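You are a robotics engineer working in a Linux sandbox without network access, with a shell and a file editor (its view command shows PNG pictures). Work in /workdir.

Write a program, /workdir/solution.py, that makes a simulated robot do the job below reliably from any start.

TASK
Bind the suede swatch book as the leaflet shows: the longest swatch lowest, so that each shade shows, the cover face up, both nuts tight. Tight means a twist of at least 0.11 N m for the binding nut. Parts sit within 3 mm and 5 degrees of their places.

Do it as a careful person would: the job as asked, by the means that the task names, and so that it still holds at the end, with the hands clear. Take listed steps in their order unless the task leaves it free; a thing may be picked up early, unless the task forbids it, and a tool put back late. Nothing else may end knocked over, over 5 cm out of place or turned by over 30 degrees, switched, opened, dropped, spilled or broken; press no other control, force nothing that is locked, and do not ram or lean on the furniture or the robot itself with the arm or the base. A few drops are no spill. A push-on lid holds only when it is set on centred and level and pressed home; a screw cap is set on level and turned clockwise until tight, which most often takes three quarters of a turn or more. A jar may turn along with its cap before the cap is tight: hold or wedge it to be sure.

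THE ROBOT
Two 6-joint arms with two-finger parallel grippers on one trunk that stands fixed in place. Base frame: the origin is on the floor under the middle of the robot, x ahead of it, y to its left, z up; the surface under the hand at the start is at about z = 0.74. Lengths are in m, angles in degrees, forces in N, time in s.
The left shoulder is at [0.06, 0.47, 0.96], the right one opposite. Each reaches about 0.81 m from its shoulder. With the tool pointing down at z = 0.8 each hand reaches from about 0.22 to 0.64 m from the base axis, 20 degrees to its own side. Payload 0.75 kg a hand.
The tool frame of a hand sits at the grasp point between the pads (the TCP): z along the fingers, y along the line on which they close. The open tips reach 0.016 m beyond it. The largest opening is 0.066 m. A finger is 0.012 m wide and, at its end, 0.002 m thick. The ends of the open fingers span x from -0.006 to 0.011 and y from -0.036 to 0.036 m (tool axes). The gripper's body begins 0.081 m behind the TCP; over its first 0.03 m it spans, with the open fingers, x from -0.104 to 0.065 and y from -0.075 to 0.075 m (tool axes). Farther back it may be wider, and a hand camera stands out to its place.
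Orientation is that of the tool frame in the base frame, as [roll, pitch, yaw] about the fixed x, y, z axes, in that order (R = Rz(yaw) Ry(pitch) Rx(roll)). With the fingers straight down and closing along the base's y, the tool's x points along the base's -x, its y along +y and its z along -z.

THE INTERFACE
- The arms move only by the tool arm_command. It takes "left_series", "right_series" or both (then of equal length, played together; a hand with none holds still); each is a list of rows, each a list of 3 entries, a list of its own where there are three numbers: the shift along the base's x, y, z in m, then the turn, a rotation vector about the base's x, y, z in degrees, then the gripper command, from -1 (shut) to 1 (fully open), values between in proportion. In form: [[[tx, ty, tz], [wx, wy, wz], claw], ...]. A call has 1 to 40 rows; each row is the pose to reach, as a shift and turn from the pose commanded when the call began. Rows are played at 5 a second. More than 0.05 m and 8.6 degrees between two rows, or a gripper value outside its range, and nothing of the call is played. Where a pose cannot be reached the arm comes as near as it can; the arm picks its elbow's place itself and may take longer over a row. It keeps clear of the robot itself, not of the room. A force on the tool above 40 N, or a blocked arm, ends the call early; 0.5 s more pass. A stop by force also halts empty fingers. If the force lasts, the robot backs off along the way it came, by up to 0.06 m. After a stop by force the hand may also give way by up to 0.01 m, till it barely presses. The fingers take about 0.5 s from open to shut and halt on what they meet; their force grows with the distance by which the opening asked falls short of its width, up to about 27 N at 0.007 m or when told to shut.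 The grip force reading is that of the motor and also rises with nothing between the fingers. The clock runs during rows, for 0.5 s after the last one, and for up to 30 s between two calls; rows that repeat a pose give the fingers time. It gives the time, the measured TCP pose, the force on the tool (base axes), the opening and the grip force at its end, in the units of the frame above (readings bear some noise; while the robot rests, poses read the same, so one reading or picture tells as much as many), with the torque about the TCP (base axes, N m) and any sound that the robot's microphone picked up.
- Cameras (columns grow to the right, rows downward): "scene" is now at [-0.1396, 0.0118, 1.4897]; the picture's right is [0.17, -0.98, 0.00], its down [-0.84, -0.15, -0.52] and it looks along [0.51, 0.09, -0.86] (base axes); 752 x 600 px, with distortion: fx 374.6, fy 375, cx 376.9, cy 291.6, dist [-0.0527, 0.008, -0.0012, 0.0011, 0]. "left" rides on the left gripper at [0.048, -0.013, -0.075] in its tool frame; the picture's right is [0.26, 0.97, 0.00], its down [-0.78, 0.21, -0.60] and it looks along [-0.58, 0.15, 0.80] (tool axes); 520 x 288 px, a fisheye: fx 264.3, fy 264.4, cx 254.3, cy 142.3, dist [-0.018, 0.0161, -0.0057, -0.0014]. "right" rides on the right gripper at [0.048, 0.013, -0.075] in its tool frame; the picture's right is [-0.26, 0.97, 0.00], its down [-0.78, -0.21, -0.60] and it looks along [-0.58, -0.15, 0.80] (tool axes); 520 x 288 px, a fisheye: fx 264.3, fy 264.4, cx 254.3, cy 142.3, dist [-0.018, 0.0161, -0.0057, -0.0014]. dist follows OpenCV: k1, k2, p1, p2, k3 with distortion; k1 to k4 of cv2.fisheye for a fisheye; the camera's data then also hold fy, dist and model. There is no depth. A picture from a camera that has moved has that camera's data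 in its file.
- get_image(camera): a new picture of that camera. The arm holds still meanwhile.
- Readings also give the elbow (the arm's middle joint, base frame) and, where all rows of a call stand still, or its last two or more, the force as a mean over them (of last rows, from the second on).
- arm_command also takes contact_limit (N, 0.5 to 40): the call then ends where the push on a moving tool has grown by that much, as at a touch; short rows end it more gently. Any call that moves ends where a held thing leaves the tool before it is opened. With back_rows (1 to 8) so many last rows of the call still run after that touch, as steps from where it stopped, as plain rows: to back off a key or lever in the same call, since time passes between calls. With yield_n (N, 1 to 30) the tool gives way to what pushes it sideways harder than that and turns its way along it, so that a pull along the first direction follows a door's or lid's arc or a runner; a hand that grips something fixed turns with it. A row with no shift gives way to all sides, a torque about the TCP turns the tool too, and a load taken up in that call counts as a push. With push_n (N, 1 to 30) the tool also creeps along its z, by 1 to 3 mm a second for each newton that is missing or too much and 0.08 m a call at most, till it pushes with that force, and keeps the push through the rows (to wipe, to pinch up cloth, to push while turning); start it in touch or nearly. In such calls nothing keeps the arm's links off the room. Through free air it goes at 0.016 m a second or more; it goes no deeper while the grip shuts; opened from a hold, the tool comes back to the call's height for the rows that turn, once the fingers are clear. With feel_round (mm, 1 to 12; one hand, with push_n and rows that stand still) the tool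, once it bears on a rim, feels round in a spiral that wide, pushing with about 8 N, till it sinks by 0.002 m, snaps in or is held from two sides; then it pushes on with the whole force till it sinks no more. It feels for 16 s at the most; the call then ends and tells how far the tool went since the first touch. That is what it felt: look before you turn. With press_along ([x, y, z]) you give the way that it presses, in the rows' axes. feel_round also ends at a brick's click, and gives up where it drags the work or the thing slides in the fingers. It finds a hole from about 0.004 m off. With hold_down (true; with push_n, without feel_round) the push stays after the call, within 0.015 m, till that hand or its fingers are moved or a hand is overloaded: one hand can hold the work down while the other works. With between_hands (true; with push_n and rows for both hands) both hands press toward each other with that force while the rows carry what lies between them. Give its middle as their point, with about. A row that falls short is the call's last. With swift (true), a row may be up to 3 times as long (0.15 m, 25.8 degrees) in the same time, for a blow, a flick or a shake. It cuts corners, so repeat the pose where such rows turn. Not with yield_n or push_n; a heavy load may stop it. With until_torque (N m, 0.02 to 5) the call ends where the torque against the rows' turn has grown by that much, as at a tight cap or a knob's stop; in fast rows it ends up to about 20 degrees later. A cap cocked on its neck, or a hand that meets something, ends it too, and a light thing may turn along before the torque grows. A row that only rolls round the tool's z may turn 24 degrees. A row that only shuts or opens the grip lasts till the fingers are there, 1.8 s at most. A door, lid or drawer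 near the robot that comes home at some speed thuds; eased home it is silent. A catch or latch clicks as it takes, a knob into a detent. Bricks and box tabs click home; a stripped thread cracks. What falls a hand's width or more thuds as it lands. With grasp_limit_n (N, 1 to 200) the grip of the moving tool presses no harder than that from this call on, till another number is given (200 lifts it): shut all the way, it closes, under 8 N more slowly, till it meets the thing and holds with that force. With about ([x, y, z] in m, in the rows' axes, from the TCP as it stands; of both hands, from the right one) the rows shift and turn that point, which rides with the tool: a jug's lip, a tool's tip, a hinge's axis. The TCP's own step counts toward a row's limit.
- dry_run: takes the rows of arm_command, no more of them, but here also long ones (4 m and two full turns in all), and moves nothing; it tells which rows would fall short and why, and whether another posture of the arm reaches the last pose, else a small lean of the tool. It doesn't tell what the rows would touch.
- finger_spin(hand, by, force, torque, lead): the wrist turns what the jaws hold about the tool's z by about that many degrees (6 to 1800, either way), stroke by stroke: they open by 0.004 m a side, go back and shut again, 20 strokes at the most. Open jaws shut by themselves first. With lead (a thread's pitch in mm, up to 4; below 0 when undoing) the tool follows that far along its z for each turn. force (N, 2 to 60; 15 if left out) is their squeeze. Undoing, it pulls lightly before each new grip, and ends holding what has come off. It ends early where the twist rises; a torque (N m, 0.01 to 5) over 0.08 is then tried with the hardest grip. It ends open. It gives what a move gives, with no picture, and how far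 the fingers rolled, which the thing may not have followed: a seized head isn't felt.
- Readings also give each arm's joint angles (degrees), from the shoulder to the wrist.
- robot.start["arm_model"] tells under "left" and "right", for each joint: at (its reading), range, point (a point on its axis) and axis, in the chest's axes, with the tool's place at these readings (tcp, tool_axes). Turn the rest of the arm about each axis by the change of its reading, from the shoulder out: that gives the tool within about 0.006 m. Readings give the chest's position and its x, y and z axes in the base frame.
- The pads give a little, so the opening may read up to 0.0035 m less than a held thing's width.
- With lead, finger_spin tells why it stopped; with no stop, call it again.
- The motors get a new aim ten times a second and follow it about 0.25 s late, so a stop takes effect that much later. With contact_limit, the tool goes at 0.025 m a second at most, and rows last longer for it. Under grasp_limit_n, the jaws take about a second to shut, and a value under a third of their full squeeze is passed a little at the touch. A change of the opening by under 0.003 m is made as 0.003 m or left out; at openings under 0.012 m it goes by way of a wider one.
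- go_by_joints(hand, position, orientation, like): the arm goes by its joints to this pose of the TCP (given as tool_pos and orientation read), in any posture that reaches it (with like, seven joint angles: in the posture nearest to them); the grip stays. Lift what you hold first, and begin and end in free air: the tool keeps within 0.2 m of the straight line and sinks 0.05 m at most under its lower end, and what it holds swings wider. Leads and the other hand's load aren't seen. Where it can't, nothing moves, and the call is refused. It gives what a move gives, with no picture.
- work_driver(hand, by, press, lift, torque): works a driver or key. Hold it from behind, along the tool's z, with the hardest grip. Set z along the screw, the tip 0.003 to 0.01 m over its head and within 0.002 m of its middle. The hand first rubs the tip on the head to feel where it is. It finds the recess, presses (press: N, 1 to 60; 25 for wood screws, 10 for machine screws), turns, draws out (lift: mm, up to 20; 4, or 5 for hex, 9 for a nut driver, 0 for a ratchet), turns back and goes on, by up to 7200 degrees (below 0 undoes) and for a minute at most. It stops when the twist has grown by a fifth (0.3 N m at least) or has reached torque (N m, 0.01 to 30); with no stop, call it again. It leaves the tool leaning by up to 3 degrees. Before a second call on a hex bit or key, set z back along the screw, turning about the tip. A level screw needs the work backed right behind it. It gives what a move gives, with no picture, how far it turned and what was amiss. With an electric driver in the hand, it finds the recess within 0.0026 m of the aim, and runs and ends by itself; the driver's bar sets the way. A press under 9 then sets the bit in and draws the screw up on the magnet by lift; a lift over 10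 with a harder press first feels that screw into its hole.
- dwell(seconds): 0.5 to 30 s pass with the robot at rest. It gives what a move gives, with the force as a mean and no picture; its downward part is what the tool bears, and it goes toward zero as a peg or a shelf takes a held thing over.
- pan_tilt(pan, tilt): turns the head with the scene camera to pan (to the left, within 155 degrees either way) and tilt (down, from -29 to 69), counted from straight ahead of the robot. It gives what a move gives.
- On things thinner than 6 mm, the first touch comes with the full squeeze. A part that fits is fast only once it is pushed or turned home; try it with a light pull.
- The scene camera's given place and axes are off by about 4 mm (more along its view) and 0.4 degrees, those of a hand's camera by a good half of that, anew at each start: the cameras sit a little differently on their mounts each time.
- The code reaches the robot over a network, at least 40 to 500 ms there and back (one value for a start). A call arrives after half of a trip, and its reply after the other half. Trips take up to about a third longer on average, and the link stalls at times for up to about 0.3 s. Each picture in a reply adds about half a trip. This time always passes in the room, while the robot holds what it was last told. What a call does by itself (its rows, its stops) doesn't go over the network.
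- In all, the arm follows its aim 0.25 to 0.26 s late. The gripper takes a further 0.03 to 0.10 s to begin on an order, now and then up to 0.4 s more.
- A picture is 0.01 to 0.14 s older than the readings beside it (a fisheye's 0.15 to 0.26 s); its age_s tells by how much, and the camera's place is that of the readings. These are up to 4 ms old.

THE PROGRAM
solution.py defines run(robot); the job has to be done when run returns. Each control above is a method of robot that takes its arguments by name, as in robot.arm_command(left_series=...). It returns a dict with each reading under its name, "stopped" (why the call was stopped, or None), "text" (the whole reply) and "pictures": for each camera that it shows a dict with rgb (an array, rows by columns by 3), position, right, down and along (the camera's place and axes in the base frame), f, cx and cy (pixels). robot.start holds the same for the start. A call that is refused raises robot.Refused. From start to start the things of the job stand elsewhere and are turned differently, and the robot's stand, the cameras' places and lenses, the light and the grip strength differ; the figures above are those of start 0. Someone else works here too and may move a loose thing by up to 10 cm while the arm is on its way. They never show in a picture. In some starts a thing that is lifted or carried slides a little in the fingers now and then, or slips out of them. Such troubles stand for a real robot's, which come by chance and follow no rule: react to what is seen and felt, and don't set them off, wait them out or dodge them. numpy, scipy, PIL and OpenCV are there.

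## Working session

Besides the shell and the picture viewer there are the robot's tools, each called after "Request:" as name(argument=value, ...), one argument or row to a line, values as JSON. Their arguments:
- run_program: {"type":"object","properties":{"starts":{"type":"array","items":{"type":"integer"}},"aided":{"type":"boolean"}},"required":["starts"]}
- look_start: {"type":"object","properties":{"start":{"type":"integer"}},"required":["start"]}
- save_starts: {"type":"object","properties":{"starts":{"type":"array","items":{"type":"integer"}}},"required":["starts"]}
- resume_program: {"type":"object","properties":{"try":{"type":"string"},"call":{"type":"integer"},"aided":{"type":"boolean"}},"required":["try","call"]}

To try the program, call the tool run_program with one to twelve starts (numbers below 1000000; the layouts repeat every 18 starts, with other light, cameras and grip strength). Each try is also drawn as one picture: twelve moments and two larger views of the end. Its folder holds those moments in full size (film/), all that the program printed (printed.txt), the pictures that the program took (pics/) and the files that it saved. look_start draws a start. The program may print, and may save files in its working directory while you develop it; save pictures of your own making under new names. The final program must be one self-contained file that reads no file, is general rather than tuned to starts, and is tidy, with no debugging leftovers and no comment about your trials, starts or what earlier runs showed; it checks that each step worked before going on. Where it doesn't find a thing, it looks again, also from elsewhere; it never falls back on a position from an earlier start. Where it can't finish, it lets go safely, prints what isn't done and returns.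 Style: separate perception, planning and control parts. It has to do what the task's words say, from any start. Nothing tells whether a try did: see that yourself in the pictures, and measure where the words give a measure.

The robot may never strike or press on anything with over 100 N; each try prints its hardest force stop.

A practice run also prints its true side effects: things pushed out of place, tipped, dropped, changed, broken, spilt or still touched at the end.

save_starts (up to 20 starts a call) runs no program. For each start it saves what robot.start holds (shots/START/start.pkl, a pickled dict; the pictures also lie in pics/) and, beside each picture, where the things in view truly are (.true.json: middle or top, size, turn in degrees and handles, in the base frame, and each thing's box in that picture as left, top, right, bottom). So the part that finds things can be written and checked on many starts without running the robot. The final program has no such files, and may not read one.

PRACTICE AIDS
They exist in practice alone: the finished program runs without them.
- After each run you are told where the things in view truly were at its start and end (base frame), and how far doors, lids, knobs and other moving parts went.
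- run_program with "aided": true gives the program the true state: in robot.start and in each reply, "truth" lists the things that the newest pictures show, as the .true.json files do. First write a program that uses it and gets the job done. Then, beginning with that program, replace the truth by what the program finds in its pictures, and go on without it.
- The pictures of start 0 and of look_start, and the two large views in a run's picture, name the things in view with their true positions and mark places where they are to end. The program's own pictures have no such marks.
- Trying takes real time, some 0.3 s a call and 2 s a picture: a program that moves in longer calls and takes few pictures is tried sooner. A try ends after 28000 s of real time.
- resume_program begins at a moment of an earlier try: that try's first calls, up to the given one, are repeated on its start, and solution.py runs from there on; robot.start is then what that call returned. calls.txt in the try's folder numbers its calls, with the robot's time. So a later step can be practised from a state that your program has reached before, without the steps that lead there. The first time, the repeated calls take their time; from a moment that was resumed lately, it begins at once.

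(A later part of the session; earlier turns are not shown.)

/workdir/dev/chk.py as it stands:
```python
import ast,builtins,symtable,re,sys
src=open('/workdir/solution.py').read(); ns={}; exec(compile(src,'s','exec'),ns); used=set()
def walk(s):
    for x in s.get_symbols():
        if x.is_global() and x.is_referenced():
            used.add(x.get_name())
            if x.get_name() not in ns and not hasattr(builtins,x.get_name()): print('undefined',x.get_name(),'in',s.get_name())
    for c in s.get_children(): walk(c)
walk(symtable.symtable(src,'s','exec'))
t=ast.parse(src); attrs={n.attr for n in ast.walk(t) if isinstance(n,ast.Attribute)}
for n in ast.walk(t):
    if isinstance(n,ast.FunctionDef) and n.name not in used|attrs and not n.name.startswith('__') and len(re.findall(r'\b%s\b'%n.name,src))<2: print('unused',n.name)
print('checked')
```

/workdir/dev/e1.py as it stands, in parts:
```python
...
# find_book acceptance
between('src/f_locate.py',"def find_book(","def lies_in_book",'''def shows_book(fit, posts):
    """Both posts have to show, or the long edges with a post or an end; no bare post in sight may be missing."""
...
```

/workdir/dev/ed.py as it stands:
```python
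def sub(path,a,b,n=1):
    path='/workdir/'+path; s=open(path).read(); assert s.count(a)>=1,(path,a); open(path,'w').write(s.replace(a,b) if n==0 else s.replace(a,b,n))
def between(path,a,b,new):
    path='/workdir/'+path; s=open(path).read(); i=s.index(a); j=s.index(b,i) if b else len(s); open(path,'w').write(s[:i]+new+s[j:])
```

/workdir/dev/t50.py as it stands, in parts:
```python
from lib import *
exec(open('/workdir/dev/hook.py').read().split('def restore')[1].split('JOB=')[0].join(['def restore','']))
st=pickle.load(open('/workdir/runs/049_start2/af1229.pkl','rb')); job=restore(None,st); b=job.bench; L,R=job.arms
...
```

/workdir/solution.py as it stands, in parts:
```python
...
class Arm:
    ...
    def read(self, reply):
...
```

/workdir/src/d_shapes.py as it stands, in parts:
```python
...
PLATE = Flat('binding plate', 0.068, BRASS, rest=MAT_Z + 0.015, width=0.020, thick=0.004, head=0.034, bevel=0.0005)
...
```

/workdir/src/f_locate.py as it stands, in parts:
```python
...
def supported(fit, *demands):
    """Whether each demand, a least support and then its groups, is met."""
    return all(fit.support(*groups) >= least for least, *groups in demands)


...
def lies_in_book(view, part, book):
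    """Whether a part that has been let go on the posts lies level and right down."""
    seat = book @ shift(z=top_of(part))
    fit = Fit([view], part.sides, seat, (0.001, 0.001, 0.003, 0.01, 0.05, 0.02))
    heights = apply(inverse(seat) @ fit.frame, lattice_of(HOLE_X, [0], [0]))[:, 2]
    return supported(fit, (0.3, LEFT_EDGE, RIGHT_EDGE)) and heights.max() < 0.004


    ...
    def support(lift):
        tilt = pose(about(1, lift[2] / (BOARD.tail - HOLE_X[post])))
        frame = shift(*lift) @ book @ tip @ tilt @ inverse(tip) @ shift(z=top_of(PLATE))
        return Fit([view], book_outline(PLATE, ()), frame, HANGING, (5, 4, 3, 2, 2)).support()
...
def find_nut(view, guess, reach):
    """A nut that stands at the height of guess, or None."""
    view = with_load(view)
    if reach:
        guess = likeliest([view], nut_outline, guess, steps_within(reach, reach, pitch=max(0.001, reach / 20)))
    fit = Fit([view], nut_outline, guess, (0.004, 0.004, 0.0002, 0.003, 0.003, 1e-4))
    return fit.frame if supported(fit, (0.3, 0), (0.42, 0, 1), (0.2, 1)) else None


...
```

```bash
cd /workdir; grep "##### afresh" runs/066_start227/trace.txt | head -3 | sed 's/brown.*front/front/'; grep "##### afresh" runs/066_start236/trace.txt | sed 's/brown.*front/front/'; awk '/===== _fasten1/{f=1} f' runs/066_start236/trace.txt | cut -c1-150 | head -70
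```

```text
##### afresh t=617.7 back 343 84 763 y-105 t0; front 354 126 771 y-105 t0; binding 356 135 775 y-105 t0; nut 372 17 746 y153 t0; nut 513 85 746 y-162 t0
##### afresh t=683.7 back 343 84 763 y-105 t0; front 354 126 771 y-105 t0; binding 356 135 775 y-105 t0; nut 372 17 746 y153 t0; nut 513 85 746 y-162 t0
##### afresh t=759.4 back 346 82 764 y-106 t3; front 358 124 772 y-106 t3; binding 360 132 776 y-106 t3; nut 372 17 746 y153 t0; nut 513 85 746 y-162 t0
##### afresh t=602.8 back 364 99 763 y-99 t0; front 392 -95 758 y-89 t0; binding 528 146 757 y-89 t0; nut 438 128 746 y-137 t0; nut 613 -146 746 y-29 t0
##### afresh t=1125.3 back 358 99 763 y-97 t0; front 363 142 772 y-97 t0; binding 365 152 776 y-97 t0; nut 368 174 784 y-166 t0; nut 613 -146 746 y-29 t0; brass 392 552 763 y-90 t0
##### afresh t=1190.5 back 358 99 763 y-97 t0; front 363 142 772 y-97 t0; binding 365 152 776 y-97 t0; nut 368 174 784 y-166 t0; nut 613 -144 746 y-29 t0; brass 392 552 763 y-90 t0
##### afresh t=1351.4 back 486 182 806 y-1 t8; front 444 181 820 y-1 t8; binding 434 181 825 y-1 t8; nut 413 182 836 y-70 t8; nut 459 180 836 y126 t8
##### afresh t=1361.3 back 403 143 763 y-166 t0; front 445 154 772 y-166 t0; binding 455 157 776 y-166 t0; nut 477 162 784 y126 t0; nut 432 150 789 y-36 t0
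===== _fasten1 t=1115.5
take right t=1116 stretch 0.346
  find_nut v148  NONE 0.59 nan nan nan nan nan
  SETBACK the nut is not where it was
 ! take Setback('the nut is not where it was')
##### afresh t=1125.3 back 358 99 763 y-97 t0; brown 358 101 748 y-97 t0; red 360 107 751 y-97 t0; orange 361 113 755 y-97 t0; beige 361 119 758 y-97 
  survey v149 binding 0.78 nuts 0.99
stock book [369.0 144.0 -98.6] nuts [ 614.0 -154.0]
  find_book v151 binding plate [-0.0 -0.3  0.0  0.0  0.0  0.0] 0.61 0.67 0.50 0.86 nan nan
  find_nut_on_post v151  NONE 0.17 0.30 nan nan nan nan
take right t=1164 stretch 0.524
  find_nut v154  [ 0.4  0.1  0.0  0.0 -0.0 -0.0] 0.64 0.66 nan nan nan nan
  find_nut v155  [-0.2  0.0  0.0  0.0 -0.0 -0.0] 0.65 0.56 nan nan nan nan
    glide z9.0 [-1.0 -0.8 -1.3 -0.6  0.3  0.2] F [-8.0 -6.3  2.7]
    glide z4.0 [ 0.1  0.6  0.2 -0.2 -0.1  0.2] F [-3.6 -2.5  3.0]
    glide z0.0 [ 1.0  0.3  0.8 -0.1 -0.3 -0.0] F [-1.9 -2.6  2.7]
  find_nut v156  NONE 0.57 nan nan nan nan nan
  SETBACK the nut is askew in the hand
 ! take Setback('the nut is askew in the hand')
##### afresh t=1190.5 back 358 99 763 y-97 t0; brown 358 101 748 y-97 t0; red 360 107 751 y-97 t0; orange 361 113 755 y-97 t0; beige 361 119 758 y-97 
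  survey v157 binding 0.78 nuts 0.98
stock book [369.0 144.0 -98.6] nuts [ 610.0 -150.0]
  find_book v159 binding plate [ 0.0  0.0  0.0  0.0  0.0 -0.1] 0.64 0.67 0.54 0.83 nan nan
  find_nut_on_post v159  NONE 0.17 0.31 nan nan nan nan
take right t=1233 stretch 0.523
  find_nut v162  [-0.0  0.2  0.0 -0.0  0.0 -0.0] 0.65 0.68 nan nan nan nan
  find_nut v163  [-0.0  0.0  0.0  0.0  0.0  0.0] 0.68 0.61 nan nan nan nan
    glide z9.0 [ 1.1  0.8  3.0  0.3 -0.3 -0.2] F [2.8 0.9 2.5]
    glide z4.0 [ 0.1  0.5  0.2  0.3 -0.2 -0.2] F [1.7 1.2 2.3]
    glide z0.0 [-0.3  0.2 -0.2  0.3 -0.1 -0.2] F [-1.2  0.4  2.8]
  find_nut v164  [ 0.4 -0.0 -0.0  0.0 -0.0 -0.0] 0.68 0.50 nan nan nan nan
lay_down right t=1257 stretch 0.551
  find_nut v165  [ 0.4 -0.1  0.0  0.0  0.0  0.0] 0.70 0.59 nan nan nan nan
    glide z8.0 [-1.4 -1.0 -3.1 -0.1  0.5 -0.1] F [-0.7 -1.3  1.2]
    glide z3.0 [-1.4 -1.2 -1.3 -0.1  0.4 -0.0] F [-1.8 -5.3  1.9]
    glide z0.0 [-0.0 -0.3  0.2  0.2 -0.0 -0.1] F [-1.2 -2.9  3.9]
hold_book
    glide z24.5 [-1.5 -0.3  0.5  0.0 -0.3 -0.1] F [-3.1 -3.4  3.1]
    glide z18.5 [-2.2 -0.1  0.7 -0.0 -0.3 -0.2] F [-2.9 -2.9  3.2]
    glide z14.5 [-0.5 -0.5 -0.2  0.0  0.1 -0.0] F [-2.9 -3.4  4.4]
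take left t=1226 stretch 0.344
  find_nut v167  [-0.2 -0.1 -0.0  0.0 -0.0 -0.0] 0.65 0.74 nan nan nan nan
  find_nut v168  [-0.1 -0.0 -0.0  0.0 -0.0 -0.0] 0.66 0.76 nan nan nan nan
    glide z8.9 [ 0.6 -1.1  1.1 -0.5 -0.4 -0.1] F [-1.3  0.2  2.3]
    glide z3.9 [ 1.1 -0.8  1.0 -0.5 -0.6  0.2] F [ 0.4 -0.7  2.6]
    glide z-0.1 [ 0.5 -0.9 -0.4 -0.5 -0.5  0.3] F [-0.2 -0.5  2.8]
  find_nut v169  [ 0.0  0.2 -0.0 -0.0  0.0 -0.0] 0.79 0.76 nan nan nan nan
start_on_post
  find_book v170 binding plate [-0.5  1.4  0.0  0.0  0.0  0.7] 0.73 0.80 0.78 0.93 nan 0.41
_enter_post
  find_nut v171  [ 0.1  0.1 -0.0  0.0 -0.0 -0.0] 0.84 0.73 nan nan nan nan
    glide z56.8 [ 1.3  1.1 -1.7  0.3 -0.8  0.1] F [-2.1  2.4  2.2]
    glide z51.8 [ 1.9  1.2 -0.7  0.4 -1.1  0.1] F [-2.4  2.0  1.4]
    glide z47.8 [ 1.3  0.7  0.1  0.3 -1.0  0.1] F [-1.0  0.9  1.7]
    glide z56.8 [ 0.9  0.7 -1.2  0.5 -0.3  0.1] F [-2.7  2.5  1.2]
    glide z51.8 [-0.1  0.0 -0.4  0.4 -0.1  0.1] F [-1.0  1.1  1.8]
    glide z47.8 [-0.2 -0.2  0.2  0.4 -0.2  0.1] F [-0.6  1.0  2.5]
    glide z42.8 [-0.8 -0.7  0.8  0.3  0.1  0.1] F [ 0.3 -0.1  2.8]
    roll -100 to 55 Tz 0.16 Fz 6 w 17.8 g22 [-96, -164, 27]
 -> _enter_post False
  find_book v173 binding plate NONE 0.08 0.19 0.67 0.08 nan 0.01
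  SETBACK the book is not where it was
 ! start_on_post Setback('the book is not where it was')
##### afresh t=1351.4 back 486 182 806 y-1 t8; brown 482 182 791 y-1 t8; red 476 183 795 y-1 t8; orange 471 183 800 y-1 t8; beige 465 182 804 y-1 t8; 
lay_down left t=1351 stretch 0.505
  SETBACK the left arm did not finish its move: stopped in row 11 (left hand): the force on the tool passed its limit at 40 N (the readings are from a
 ! lay_down Setback('the left arm did not finish its move: stopped in row 11 (left hand): the force on the tool passed its limit at 40 N (the readings
##### afresh t=1361.3 back 403 143 763 y-166 t0; brown 404 144 748 y-166 t0; red 411 144 751 y-165 t0; orange 417 146 755 y-165 t0; beige 422 148 758 
  survey v174 binding 0.61 nuts 0.00
  survey v175 nuts 0.00
```

```bash
cd /workdir; sed -n 1,160p src/d_shapes.py; grep -h -A3 "lies_in_book False" runs/0[56]*/trace.txt | grep -A2 -B1 "binding plate is not" | grep "lies_in\|afresh" | sed 's/back.*front/front/' | cut -c1-130 | paste - - 
```

```text
# ======================================================================================
# Perception: the shapes of the parts and of the fingers
# ======================================================================================

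HOLE_X = (-0.023, 0.023)     # the holes and the posts, along a part's x
HOLE_RADIUS = 0.0035
POST_RADIUS = 0.003
POST_HEIGHT = 0.0458
NUT_RADIUS = 0.0096
NUT_HEIGHT = 0.012
BRASS = (0.62, 0.47, 0.16)
LEAFLET_SIZE = (0.42, 0.29)
LEAFLET_LEAN = 0.31          # how far back it lies for each unit of height
LEFT_EDGE, RIGHT_EDGE, HEAD_EDGE, TAIL_EDGE, FIRST, SECOND = range(6)      # the last two: holes or posts


class Flat:
    """A flat part. Its frame lies on its top face, midway between the holes, with x toward the tail.

    Its colour is given relative to the bare mat's; rest is the height at which it is laid out.
    """

    def __init__(self, name, length, colour, rest=MAT_Z + 0.0157, width=0.045, thick=0.0035, head=0.037, bevel=0.0):
        self.name, self.length, self.colour = name, length, np.array(colour, float)
        self.rest, self.width, self.thick, self.bevel = rest, width, thick, bevel
        self.head, self.tail, self.middle = -head, length - head, length / 2 - head

    def reversed(self, frame):
        """The frame that the part would have on the same spot, with its ends exchanged."""
        return frame @ flat_pose(2 * self.middle, 0, 0, np.pi)

    def apart(self, first, second):
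        """How far apart the part's corners are in two frames, whichever way round it lies."""
        corners = apply(first, self.corners())
        return min(np.linalg.norm(apply(end, self.corners()) - corners, axis=1).max()
                   for end in (second, self.reversed(second)))

    def corners(self):
        return np.array([[x, y, 0] for x, y in ((self.head, self.width / 2), (self.tail, self.width / 2),
                                               (self.tail, -self.width / 2), (self.head, -self.width / 2))])

    def sides(self, eye):
        a, b, c, d = self.corners()
        rows = np.vstack([stroke(a, b, (0, 1, 0), LEFT_EDGE), stroke(d, c, (0, -1, 0), RIGHT_EDGE),
                          stroke(a, d, (-1, 0, 0), HEAD_EDGE, 2), stroke(b, c, (1, 0, 0), TAIL_EDGE, 2)])
        return self._with_walls(rows, eye)

    def fixings(self, eye):
        angles = np.arange(16) * np.pi / 8
        return self._with_walls(np.vstack([arc((x, 0, 0), HOLE_RADIUS, angles, FIRST + n, hole=True)
                                           for n, x in enumerate(HOLE_X)]), eye)

    def _with_walls(self, rows, eye):
        """Where a wall shows, the outline is its lower rim, and is less sure."""
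        facing = ((eye - rows[:, :3]) * rows[:, 6:9]).sum(1) / eye[2]
        rows[:, :3] -= self.bevel * rows[:, 6:9] * (facing <= 0.1)[:, None]
        rows[facing > 0.1 * bool(self.bevel), 2] -= self.thick
        rows[facing > 0.1, 9] *= 0.3
        return rows

    def outline(self, eye):
        return np.vstack([self.sides(eye), self.fixings(eye)])


class Board(Flat):
    """The flat part that has posts where the others have holes."""

    def fixings(self, eye):
        return np.vstack([post_outline(post, POST_HEIGHT - self.thick, eye) for post in (0, 1)])


BOARD = Board('back board', 0.180, (0.31, 0.32, 0.34), rest=MAT_Z, thick=0.005)
SWATCHES = [Flat('brown swatch', 0.176, (0.51, 0.39, 0.33)), Flat('red swatch', 0.164, (0.74, 0.37, 0.37)),
            Flat('orange swatch', 0.152, (0.83, 0.52, 0.29)), Flat('beige swatch', 0.140, (0.99, 0.90, 0.77)),
            Flat('green swatch', 0.128, (0.43, 0.53, 0.39)), Flat('blue swatch', 0.116, (0.32, 0.39, 0.57)),
            Flat('grey swatch', 0.104, (0.73, 0.74, 0.77))]
COVER = Flat('front cover', 0.092, (0.28, 0.28, 0.31))
TITLE_X = COVER.tail - 0.009
PLATE = Flat('binding plate', 0.068, BRASS, rest=MAT_Z + 0.015, width=0.020, thick=0.004, head=0.034, bevel=0.0005)
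PILE = [BOARD] + SWATCHES + [COVER, PLATE]       # the book, from the bottom up
NUT = SimpleNamespace(name='nut', width=2 * NUT_RADIUS)


def top_of(part):
    """The height of a part's top face in the book. The book's frame is the board's, but down on the mat."""
    return sum(lower.thick for lower in PILE[:PILE.index(part) + 1])


def post_outline(post, height, eye):
    """Post 0 or 1, in the frame of a part above which it stands this high."""
    return np.vstack([cylinder(eye, (HOLE_X[post], 0), POST_RADIUS, height - 0.001, 0.003, FIRST + post),
                      arc((HOLE_X[post], 0, height), POST_RADIUS - 0.001, np.arange(12) * np.pi / 6, FIRST + post)])


def book_outline(top, posts):
    """The outline of the book and of its bare posts, in the frame of the part that lies uppermost."""
    def outline(eye):
        rows = [top.sides(eye)] + [post_outline(post, POST_HEIGHT - top_of(top), eye) for post in posts]
        if top is PLATE:
            rows.append(COVER.sides(eye + [0, 0, PLATE.thick]))
            rows[-1][:, 2] -= PLATE.thick
        return np.vstack(rows)
    return outline


def leaflet_outline(eye):
    """The leaflet, in a frame at the middle of its foot with x to the back."""
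    (wide, high), back = LEAFLET_SIZE, LEAFLET_SIZE[1] * LEAFLET_LEAN
    a, b, c, d = (0, wide / 2, 0), (back, wide / 2, high), (back, -wide / 2, high), (0, -wide / 2, 0)
    return np.vstack([stroke(a, b, (0, 1, 0), 0, 1, 0.012), stroke(b, c, (0, 0, 1), 1, 1, 0.012),
                      stroke(d, c, (0, -1, 0), 2, 1, 0.012)])


def nut_outline(eye):
    """A nut, in a frame at the middle of its underside."""
    toward = np.arctan2(eye[1], eye[0])
    half = np.arccos(min(1.0, NUT_RADIUS / np.hypot(eye[0], eye[1])))
    dome = arc((0, 0, NUT_HEIGHT - 0.002), NUT_RADIUS - 0.0004, toward + np.linspace(half, 2 * np.pi - half, 24), 0)
    return np.vstack([dome, arc((0, 0, 0), NUT_RADIUS, toward + np.linspace(-half, half, int(14 * half)), 1)])


# How a nut may rest: its own frame in a level one on the mat under its middle. On its side, its dome is toward x.
STANDING = np.eye(4)
ON_ITS_SIDE = pose(about(1, np.pi / 2), (-NUT_HEIGHT / 2, 0, NUT_RADIUS))
ON_ITS_HEAD = pose(about(1, np.pi), (0, 0, NUT_HEIGHT))
HALF_TURN = pose(about(2, np.pi))


def resting_outline(attitude):
    """The outline of a nut that rests in the given attitude."""
    rings = (0, NUT_RADIUS), (NUT_HEIGHT - 0.002, NUT_RADIUS - 0.0004), (NUT_HEIGHT - 0.0003, NUT_RADIUS / 2)
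    points = np.vstack([arc((0, 0, z), radius, np.arange(24) * np.pi / 12, 0)[:, :3] for z, radius in rings])
    points = apply(attitude, points)
    middle = points.mean(0)

    def outline(eye):
        seen = (points - eye) @ np.linalg.svd((middle - eye)[None])[2].T
        rim = points[cv2.convexHull((seen[:, 1:] / seen[:, :1]).astype(np.float32), returnPoints=False)[:, 0]]
        return np.vstack([stroke(a, b, (a + b) / 2 - middle, 0, 1, 0.001) for a, b in zip(rim, np.roll(rim, 1, 0))])
    return outline


def finger_corners(opening, side):
    """A fingertip's two corners, and a point up each of the edges that run from them, in the tool's frame."""
    corners = np.array([[0.0097, 0.0002, 0.0169], [-0.0003, -0.0001, 0.0162],
                        [0.0152, 0.0133, -0.0117], [-0.0130, 0.0033, -0.0199]])
    return (corners + [0, opening / 2, 0]) * [1, side, 1]


def fingers_outline(opening):
    rows = []
    for side in (-1, 1):
        near, far, outer, back = finger_corners(opening, side)
        rows += [stroke(near, far, (0, 0, 1), side + 1, 2, 0.001), stroke(far, back, (-1, 0, 0), side + 1),
                 stroke(near, outer, (0.5, 0.5 * side, 0.7), side + 1)]
    return np.vstack(rows)


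  lies_in_book False [ 0.6 -0.8  7.7  0.1  1.4 -0.0] 0.88	##### afresh t=995.0 front 308 -33 772 y74 t0; binding 306 -41 781 y-107 t0; nut 652 275 746 y59 t0; nut 479 177 746 y116 t0
  lies_in_book False [-0.5  0.6  4.0 -0.1  1.6 -0.1] 0.90	##### afresh t=861.5 front 332 140 771 y-102 t0; binding 335 149 775 y-101 t0; nut 414 121 746 y-161 t0; nut 407 165 746 y150 t0
  lies_in_book False [-0.4  0.3  2.7 -0.0 -3.4  0.5] 0.83	##### afresh t=1170.2 front 348 146 771 y-102 t0; binding 350 154 775 y-102 t0; nut 372 17 746 y153 t0; nut 513 85 746 y-162 t0
  lies_in_book False [-0.5 -0.5  4.4 -0.0  1.3 -0.3] 0.90	##### afresh t=615.0 front 359 129 771 y-108 t0; binding 361 138 775 y-108 t0; nut 372 17 746 y153 t0; nut 513 85 746 y-162 t0
  lies_in_book False [ 0.5 -1.2  6.9  0.3  3.8  0.1] 0.79	##### afresh t=765.7 front 408 232 772 y-107 t0; binding 409 241 781 y-108 t0; nut 439 124 746 y-140 t0; nut 303 275 746 y43 t0
  lies_in_book False [-0.5  0.3  3.6  0.1  1.0 -0.5] 0.88	##### afresh t=576.5 front 384 99 771 y-89 t0; binding 384 108 775 y-89 t0; nut 396 402 746 y162 t0; nut 290 120 746 y-153 t0
  lies_in_book False [-0.4 -0.5  2.7 -0.1 -3.5  0.2] 0.82	##### afresh t=681.6 front 368 121 771 y-109 t0; binding 370 130 775 y-109 t0; nut 372 17 746 y153 t0; nut 513 85 746 y-162 t0
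  lies_in_book False [-0.5  0.1  2.6 -0.3 -3.5  0.3] 0.85	##### afresh t=617.7 front 354 126 771 y-105 t0; binding 356 135 775 y-105 t0; nut 372 17 746 y153 t0; nut 513 85 746 y-162 t0
```

```bash
cd /workdir; cat > /tmp/e.py <<'E'
import sys; sys.path.insert(0,'/workdir/dev')
from ed import *
sub('src/f_locate.py','''    """Whether a part that has been let go on the posts lies level and right down."""''','''    """Whether a part that has been let go on the posts lies level and right down. The plate's edges are less sure."""''')
sub('src/f_locate.py','and heights.max() < 0.004','and heights.max() < (0.006 if part is PLATE else 0.004)')
sub('src/f_locate.py','''    """A nut that stands at the height of guess, or None."""''','''    """A nut that stands at the height of guess, or None. Its foot has to show, unless it's seen from right above."""''')
sub('src/f_locate.py','''supported(fit, (0.3, 0), (0.42, 0, 1), (0.2, 1)) else None''','''supported(fit, (0.3, 0), (0.42, 0, 1)) and not fit.support(1) < 0.2 else None''')
E
python /tmp/e.py; grep -h "find_nut v.*NONE" runs/0[56]*/trace.txt | awk '{print $4,$5}' | paste -d'|' - - - - - - - -; grep -h -B1 "lies_in_book True" runs/06*/trace.txt | grep -A1 "binding plate" | grep lies | sed 's/.*\[//; s/\].*//' | awk '{printf "%s ",$3}'; echo;  awk '/===== _bindgrey/{f=1} /===== _bindfront/{f=0} f' runs/066_start236/trace.txt | cut -c1-130 | head -90
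```

```text
0.26 0.19|0.97 nan|0.22 nan|0.25 nan|0.21 0.13|0.05 0.09|0.34 0.21|0.47 0.33
0.28 0.34|0.40 0.24|0.42 0.21|0.21 0.53|0.31 0.32|0.29 0.59|0.26 0.33|0.27 0.83
0.42 0.21|0.40 0.21|0.34 0.26|0.30 0.26|0.41 0.24|0.56 0.14|0.30 0.26|0.44 0.36
0.58 0.22|0.49 0.21|0.47 0.21|0.41 0.24|0.48 0.25|0.26 0.44|0.45 0.15|0.64 0.19
0.75 0.14|0.48 0.29|0.57 0.21|0.50 0.26|0.40 0.23|0.36 0.21|0.59 0.19|0.58 0.24
0.57 0.06|0.43 0.26|0.65 0.16|0.48 0.24|0.27 0.41|0.55 0.24|0.65 0.18|0.34 0.23
0.63 0.14|0.56 0.20|0.37 0.25|0.33 0.03|0.18 0.05|0.37 0.21|0.18 0.22|0.54 0.01
0.18 0.35|0.34 0.28|0.36 0.14|0.74 0.15|0.50 0.24|0.52 0.27|0.54 0.25|0.40 0.38
0.57 0.05|0.54 0.13|0.41 0.28|0.27 0.70|0.59 0.24|0.32 0.26|0.28 0.28|0.25 0.30
0.32 0.24|0.43 0.25|0.39 0.29|0.56 0.13|0.50 0.03|0.42 0.20|0.32 0.31|0.33 0.16
0.39 0.26|0.36 0.18|0.53 0.01|0.39 0.45|0.23 0.06|0.17 0.14|0.10 0.72|0.88 0.02
0.81 0.07|0.22 0.40|0.59 nan|0.57 nan||||
2.2 2.2 1.4 1.2 2.4 1.2 1.6 1.6 3.2 2.4 0.9 1.9 1.7 1.6 1.3 1.5 1.6 1.4 1.2 2.0 1.3 1.5 1.6 1.7 
===== _bindgrey t=436.7
take left grey swatch t=395 stretch 0.345
  find_flat v69 grey swatch [ 0.5 -0.4  0.1  0.1  0.0 -0.6] 0.60 0.55 0.73 0.75 0.82 0.88
  find_flat v70 grey swatch [ 0.0 -0.0 -0.1 -0.0  0.0  0.0] 0.65 0.52 0.83 0.74 0.64 0.64
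    glide z23.6 [-0.3 -0.6 -0.9 -0.2  0.2  0.0] F [-4.4  0.6  3.0]
    glide z18.6 [-0.5 -0.8  0.3 -0.2  0.2  0.1] F [-3.1  1.5  2.8]
    glide z14.6 [-0.4 -0.6  0.2 -0.2  0.2  0.1] F [-3.9  1.2  2.2]
  find_held v71 grey swatch [-0.0  0.2 -0.0  0.1 -0.1  0.1] 0.70 0.58 0.84 0.83 0.58 0.58
put_on_posts left t=458 stretch 0.454
_enter_posts left t=458 stretch 0.454
  find_book v72 blue swatch [-0.1 -0.3  0.0  0.0  0.0  0.2] 0.96 0.34 0.97 nan 0.66 0.60
  find_held v73 grey swatch [ 0.2  0.3 -0.4 -1.7  3.5 -0.5] 0.90 0.72 0.91 0.61 0.59 0.82
    glide z60.3 [-0.1 -0.3  0.3 -0.1  0.1 -0.2] F [-1.8  3.1  2.8]
    glide z55.3 [ 0.5  0.7 -0.4  0.0 -0.0 -0.3] F [-2.4  2.4  2.2]
    glide z52.3 [ 0.1  0.0 -0.7 -0.1  0.2 -0.1] F [-2.4  4.6  1.4]
_work_down left t=476 stretch 0.481
    glide z43.8 [ 0.0 -0.0  0.7 -0.1  0.3 -0.1] F [-1.9  2.5  2.7]
  find_held v74 grey swatch [-0.0  0.3 -0.2  0.7  0.1  0.0] 0.86 0.58 0.91 0.86 0.67 0.60
 -> _work_down True
 -> _enter_posts True
_work_down left t=478 stretch 0.481
    glide z32.8 [-0.1  0.9  9.6  0.9  0.5 -0.0] F [-5.2  5.5 15.0]
    wiggle F [-4.1  5.4 12.6]
    wiggle F [-0.9  0.6 11.5]
  find_held v75 grey swatch [-1.3  0.0  2.7  1.3 -0.2  1.4] 0.84 0.58 nan 0.83 0.69 0.58
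 -> _work_down False
_work_down left t=486 stretch 0.482
    glide z32.8 [2.6 3.4 9.9 2.3 0.5 0.0] F [-5.7  5.5 14.5]
    wiggle F [-3.6  4.5 13.8]
    wiggle F [-2.0  1.8 10.1]
  find_held v76 grey swatch [-0.7  0.0  1.7  0.1 -0.7  0.3] 0.83 0.63 nan 0.86 0.63 0.51
 -> _work_down False
_work_down left t=493 stretch 0.484
    glide z32.8 [-0.5  3.4  9.3  2.4 -0.1 -0.0] F [-4.4  6.6 14.6]
    wiggle F [-3.6  5.1 12.3]
    wiggle F [-1.4  2.4 11.7]
  find_held v77 grey swatch [-1.1  0.2  1.8 -0.9  0.3 -0.5] 0.85 0.64 nan 0.86 0.61 0.49
 -> _work_down False
_enter_posts left t=501 stretch 0.485
  find_book v78 blue swatch [2.9 3.1 0.0 0.0 0.0 0.4] 0.95 0.18 0.96 nan 0.60 0.56
  find_held v79 grey swatch [ 0.1  0.1  0.0 -0.2  0.2 -0.0] 0.92 0.82 nan 0.82 0.62 0.81
    glide z60.3 [-1.0 -0.0 -0.2 -0.3  0.0  0.3] F [-3.0  3.8  2.7]
    glide z55.3 [-0.6 -0.2 -0.5 -0.6  0.0  0.0] F [-3.5  4.3  1.6]
    glide z52.3 [-0.4 -0.2  0.6 -0.6 -0.1 -0.0] F [-2.3  4.5  2.0]
_work_down left t=516 stretch 0.490
    glide z43.8 [ 0.3  1.2  1.8 -0.4 -0.1 -0.1] F [-1.8  1.2  1.8]
  find_held v80 grey swatch [-0.1  0.1  0.3 -0.4  0.2 -0.0] 0.86 0.70 nan 0.73 0.75 0.80
 -> _work_down False
 -> _enter_posts False
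_enter_posts left t=518 stretch 0.491
  find_book v81 blue swatch [ 1.4 -0.1  0.0  0.0  0.0  0.4] 0.95 0.13 0.94 nan 0.62 0.53
  find_held v82 grey swatch [ 0.1  0.1 -0.0  0.3  0.4 -0.0] 0.92 0.79 nan 0.77 0.58 0.82
    glide z60.3 [ 1.2  1.8  1.4  0.2  0.2 -0.1] F [ 0.1 -0.2  2.1]
    glide z55.3 [-0.0 -0.3 -0.0 -0.4  0.6  0.1] F [-2.7  3.2  1.5]
    glide z52.3 [ 0.6  0.1  0.5 -0.3  0.4 -0.1] F [-1.0  0.3  3.0]
_work_down left t=533 stretch 0.491
    glide z43.8 [ 0.5  0.5 -0.0 -0.4  0.5 -0.3] F [-0.1  0.5  2.6]
  find_held v83 grey swatch [-0.1  0.2 -0.0  0.3  0.2 -0.1] 0.86 0.67 nan 0.88 0.64 0.47
 -> _work_down True
 -> _enter_posts True
_work_down left t=535 stretch 0.491
    glide z36.8 [0.0 1.1 5.4 0.2 0.8 0.0] F [-5.3  5.3  9.7]
    wiggle F [-2.1  3.1 10.0]
    wiggle F [-0.6  0.0  8.2]
  find_held v84 grey swatch [-0.7  0.1  1.0  0.1 -0.8  0.2] 0.85 0.68 nan 0.86 0.60 0.57
 -> _work_down False
_work_down left t=542 stretch 0.491
    glide z36.8 [ 2.1  2.3  5.8  1.0  0.1 -0.1] F [-1.7  2.1  9.0]
    wiggle F [ 0.5 -3.3 12.0]
    wiggle F [-0.5 -0.6  8.7]
  find_held v85 grey swatch [-0.5  0.0  1.0  0.3 -0.5  0.4] 0.81 0.65 nan 0.87 0.58 0.52
 -> _work_down False
_work_down left t=549 stretch 0.492
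    glide z36.8 [-1.5  2.6  5.5  1.0 -0.1 -0.1] F [-3.2  2.6  9.9]
    wiggle F [-4.2  6.6 10.7]
    wiggle F [ 1.2 -0.2  8.0]
  find_held v86 grey swatch [-0.5  0.1  1.2  1.2  1.4  1.0] 0.84 0.63 nan 0.90 0.71 0.59
 -> _work_down False
_enter_posts left t=556 stretch 0.493
  find_book v87 blue swatch [1.2 2.1 0.0 0.0 0.0 1.2] 0.85 0.52 0.82 0.73 0.57 0.60
  find_held v88 grey swatch [ 0.1  0.1 -0.0 -0.1  0.1 -0.0] 0.90 0.86 nan 0.83 0.63 0.82
    glide z60.3 [ 0.6  0.7 -0.1  0.3 -0.5 -0.1] F [ 0.2 -0.4  2.0]
    glide z55.3 [ 0.7  0.6  1.0  0.4 -0.6 -0.1] F [1.4 0.2 1.5]
    glide z52.3 [-1.5 -1.2 -2.0 -0.1  0.1  0.2] F [-4.9  4.5  1.9]
    glide z60.3 [-0.0 -0.1 -0.2 -0.1 -0.1 -0.0] F [1.3 0.2 2.4]
    glide z55.3 [-0.2 -0.3 -0.5 -0.2  0.1 -0.1] F [-2.1  2.3  1.6]
    glide z52.3 [ 0.0 -0.0  0.5 -0.2  0.0  0.0] F [-0.7  1.6  1.9]
_work_down left t=579 stretch 0.496
    glide z43.8 [-0.9  0.5 -0.8 -0.2  0.3 -0.1] F [-1.0 -0.2  2.4]
  find_held v89 grey swatch [ 0.3  0.3  0.9  2.8 -1.9 -1.4] 0.88 0.80 nan 0.79 0.71 0.62
```

```bash
cd /workdir; cat src/[a-y]_*.py > solution.py; python dev/chk.py; awk 'length>120' solution.py; python -c "import ast;ast.parse(open('solution.py').read())"; sed -n 1,40p solution.py; grep -n "print(\|open(\|pickle\|truth\|TODO\|debug\|start [0-9]\|trial" solution.py; sed -n 140,260p src/i_plan_nuts.py
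```

```text
checked
"""Binds the suede swatch book.

The swatches go onto the back board's posts, the longest first, and then the cover and the plate. For each nut,
one hand holds the book down while the other runs the nut down its post and tightens it.

The arms' readings are too coarse for that, so each picture from a hand is tied to the grid on the mat.
The file goes from geometry through perception, planning and control to the job itself.
"""

import copy
import functools
import itertools
from types import SimpleNamespace

import cv2
import numpy as np
from scipy.spatial.transform import Rotation

MAT_Z = 0.74                 # the mat's top in the world frame, which is tied to the mat's grid
GRID = 0.01                  # pitch of that grid; every fifth line is bold


# ======================================================================================
# Geometry
# ======================================================================================

def turn(vector):
    return cv2.Rodrigues(np.asarray(vector, float))[0]


def turn_of(matrix):
    return Rotation.from_matrix(matrix).as_rotvec()


def about(axis, angle):
    """Rotation matrices about x, y or z (axis 0, 1 or 2), for one angle or an array of them."""
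    angle = np.asarray(angle, float)
    i, j = (axis + 1) % 3, (axis + 2) % 3
    out = np.zeros(angle.shape + (3, 3))
    out[..., axis, axis] = 1
376:    """What lies between one arm's readings and the truth, learnt from fixes on the grid.
1150:    def footprint(self):
1302:        hull = cv2.convexHull(np.vstack([block.footprint() for block in known]).astype(np.float32))[:, 0]
1313:        corners = block.footprint()
2661:                print('Setback: %s.' % setback)
2687:    print('Not done: %s.' % '; '.join(undone) if undone else 'The book is bound and both nuts are tight.')
    """Grasps across the middle of a nut, which is at the given height over a level frame."""
    return hand_pose(0, 0, height, yaws, lean) @ shift(z=0.004)


def best_tipping(bench, arms, nut, attitude):
    """The cheapest way to take a fallen nut and set it down with the hand leaning the other way, or None.

    Let go like that, a nut that was on its side settles on its base, and one that was on its head on its side.
    """
    lying, around = attitude is ON_ITS_SIDE, np.arange(12) * np.pi / 6
    blocks, opening = bench.blocks(), NUT.width + SPARE
    places, tightness = free_places(bench, None)
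    spots = pose(position=places)
    liking = tightness + np.linalg.norm(places - nut[:3, 3], axis=1) / 0.1 + over(-places[:, 0], -0.35, 0.025)
    pairs = np.radians([(-35, 55), (-35, 40), (-20, 55)] + lying * [(-25, 35), (-10, 50)])
    best, least = None, HOPELESS
    for arm, (first, last) in itertools.product(arms, np.vstack([pairs, pairs[:, ::-1]])):
        short = np.pi / 2 - abs(last - first)
        tilt = short if lying else np.pi / 2 + short
        yaws = [0 if last > first else np.pi] if lying else around
        grasps = tipping_grasps(NUT_RADIUS if lying else NUT_HEIGHT / 2 + 0.002, yaws, first)
        taking = reaching_cost(arm, nut @ grasps) + crowding_cost(blocks, nut @ grasps, opening) + 4 * short
        if taking.min() >= least:
            continue
        ends = tipping_grasps(NUT_RADIUS * np.sin(tilt) + NUT_HEIGHT / 2 * abs(np.cos(tilt)), around, last)
        tools = spots[:, None] @ ends
        placing = liking[:, None] + reaching_cost(arm, tools)
        if not lying:        # it has to be taken once more, the same way
            placing += reaching_cost(arm, spots[:, None] @ tipping_grasps(NUT_RADIUS, around, first))
        spot, end = np.unravel_index(np.argsort(placing, None)[:150], placing.shape)
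        costs = taking.min() + placing[spot, end] + crowding_cost(blocks, tools[spot, end], opening)
        if costs.min() < least:
            index, least = np.argmin(costs), costs.min()
            best = SimpleNamespace(arm=arm, nut=nut, grasp=grasps[np.argmin(taking)], end=ends[end[index]],
                                   goal=spots[spot[index]])
    return best


def best_set_down(bench, arms, arm):
    """A frame in which an arm can get rid of what it holds, so that it can be taken afresh; or None."""
    part, frame = arm.held
    if part is NUT:
        places, tightness = free_places(bench, None)
        places = pose(position=places[tightness < tightness.min(initial=9) + 1])
        goals = (places[:, None] @ pose(about(2, np.arange(12) * np.pi / 6))).reshape(-1, 4, 4)
    else:
        goals = free_frames(bench, part, book=part is not BOARD)[0]
        goals = np.array(list(goals) + ([] if part is BOARD else free_stands(bench, part))).reshape(-1, 4, 4)
    tools = goals @ inverse(frame)
    costs = posture_cost(arm, tools) + np.linalg.norm((goals - bench.book)[:, :2, 3], axis=1) / 0.15
    if part not in (NUT, BOARD):
        costs += 3 * (goals[:, 2, 3] < part.rest)
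    near = np.argsort(costs)[:400]
    costs = costs[near] + crowding_cost(bench.blocks(book=part is not BOARD), tools[near], part.width + SPARE)
    ranked = [(costs[index], goals[near[index]]) for index in np.argsort(costs)[:12] if np.isfinite(costs[index])]
    if part not in (NUT, BOARD):
        ranked = [(cost + min(best_binding(bench, arms, part, goal)[0], 15), goal) for cost, goal in ranked]
    return min(ranked, key=lambda option: option[0], default=(0, None))[1]


def fastening_costs(arms, books):
    """How awkward it would be to hold the book and turn both nuts, for each of the given frames of the book."""
    poses, liking = holding_poses()
    away = poses[:, 0, 2] < -0.45
    holding = [(liking[away] + 0.5 * posture_cost(arm, books[:, None] @ poses[away])).min(1) for arm in arms]
    total = 0
    for x in HOLE_X:
        tips = (books @ shift(x, 0, POST_HEIGHT + 0.015))[:, :3, 3]
        pairs = [3 * upright_cost(turner, tips) + hold for turner, hold in zip(arms, holding[::-1])]
        total += np.minimum(np.minimum(*pairs), 90)
    return total


def book_costs(bench, arms, books):
    """How awkward the rest of the job would be with the book in each of the given frames, or nudged out of it."""
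    total = np.mean([fastening_costs(arms, books @ flat_pose(0, 0, 0, yaw)) for yaw in np.radians([-15, 0, 15])], 0)
    for part, frame in bench.loose.items():
        grasps, liking = flat_grasps(part, [-0.012, min(part.middle, 0.04)], [0])
        cheapest = np.full(len(books), 14.0)
        for arm in arms:
            ends = [frame, part.reversed(frame)] if part is PLATE else [frame]
            taking = liking + 0.5 * np.min([posture_cost(arm, end @ grasps) for end in ends], 0)
            able = taking < 10
            if able.any():
                placing = posture_cost(arm, seat_of(books, part)[:, None] @ grasps[able])
                cheapest = np.minimum(cheapest, (taking[able] + placing).min(1))
        total += cheapest
    return total


def drift_cost(bench, arms, book):
    """What the holds for both nuts cost at worst, should the book have been nudged out of the given frame by then."""
    closed, costs = copy.copy(bench), []
    closed.top, closed.loose, closed.nuts = PLATE, {}, []
    for yaw in np.radians([-15, 15]):
        closed.book = book @ flat_pose(0, 0, 0, yaw)
        costs.append(sum(best_hold(closed, arms, post).cost for post in (0, 1)))
    return min(max(costs), 60) / 4


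def better_place_for_board(bench, arms):
    """(arm, grasp, goal) for a move of the bare board that is worth its trouble, or None."""
    board = bench.book @ shift(z=BOARD.thick)
    frames, room = free_frames(bench, BOARD, book=False)
    books = frames @ shift(z=-BOARD.thick)
    costs = (book_costs(bench, arms, books) + over(-room, -0.025, 0.01)
             + np.linalg.norm((books - board)[:, :2, 3], axis=1) / 0.1
             + np.abs(wrap(yaw_of(books) - yaw_of(board))) / 2)
    best, least = None, book_costs(bench, arms, bench.book[None])[0] + drift_cost(bench, arms, bench.book) - 8
    for index in np.argsort(costs)[:40]:
        if costs[index] + 2 < least:
            cost, arm, grasp = best_transfer(bench, arms, BOARD, board, frames[index], book=False)
            total = costs[index] + drift_cost(bench, arms, books[index]) if cost < 11 else np.inf
            if total < least:
                best, least = (arm, grasp, frames[index]), total
    return best
```

```bash
cd /workdir; cp solution.py keep/solution_067.py; cp -r src keep/src_067
```

```text
(no output)
```

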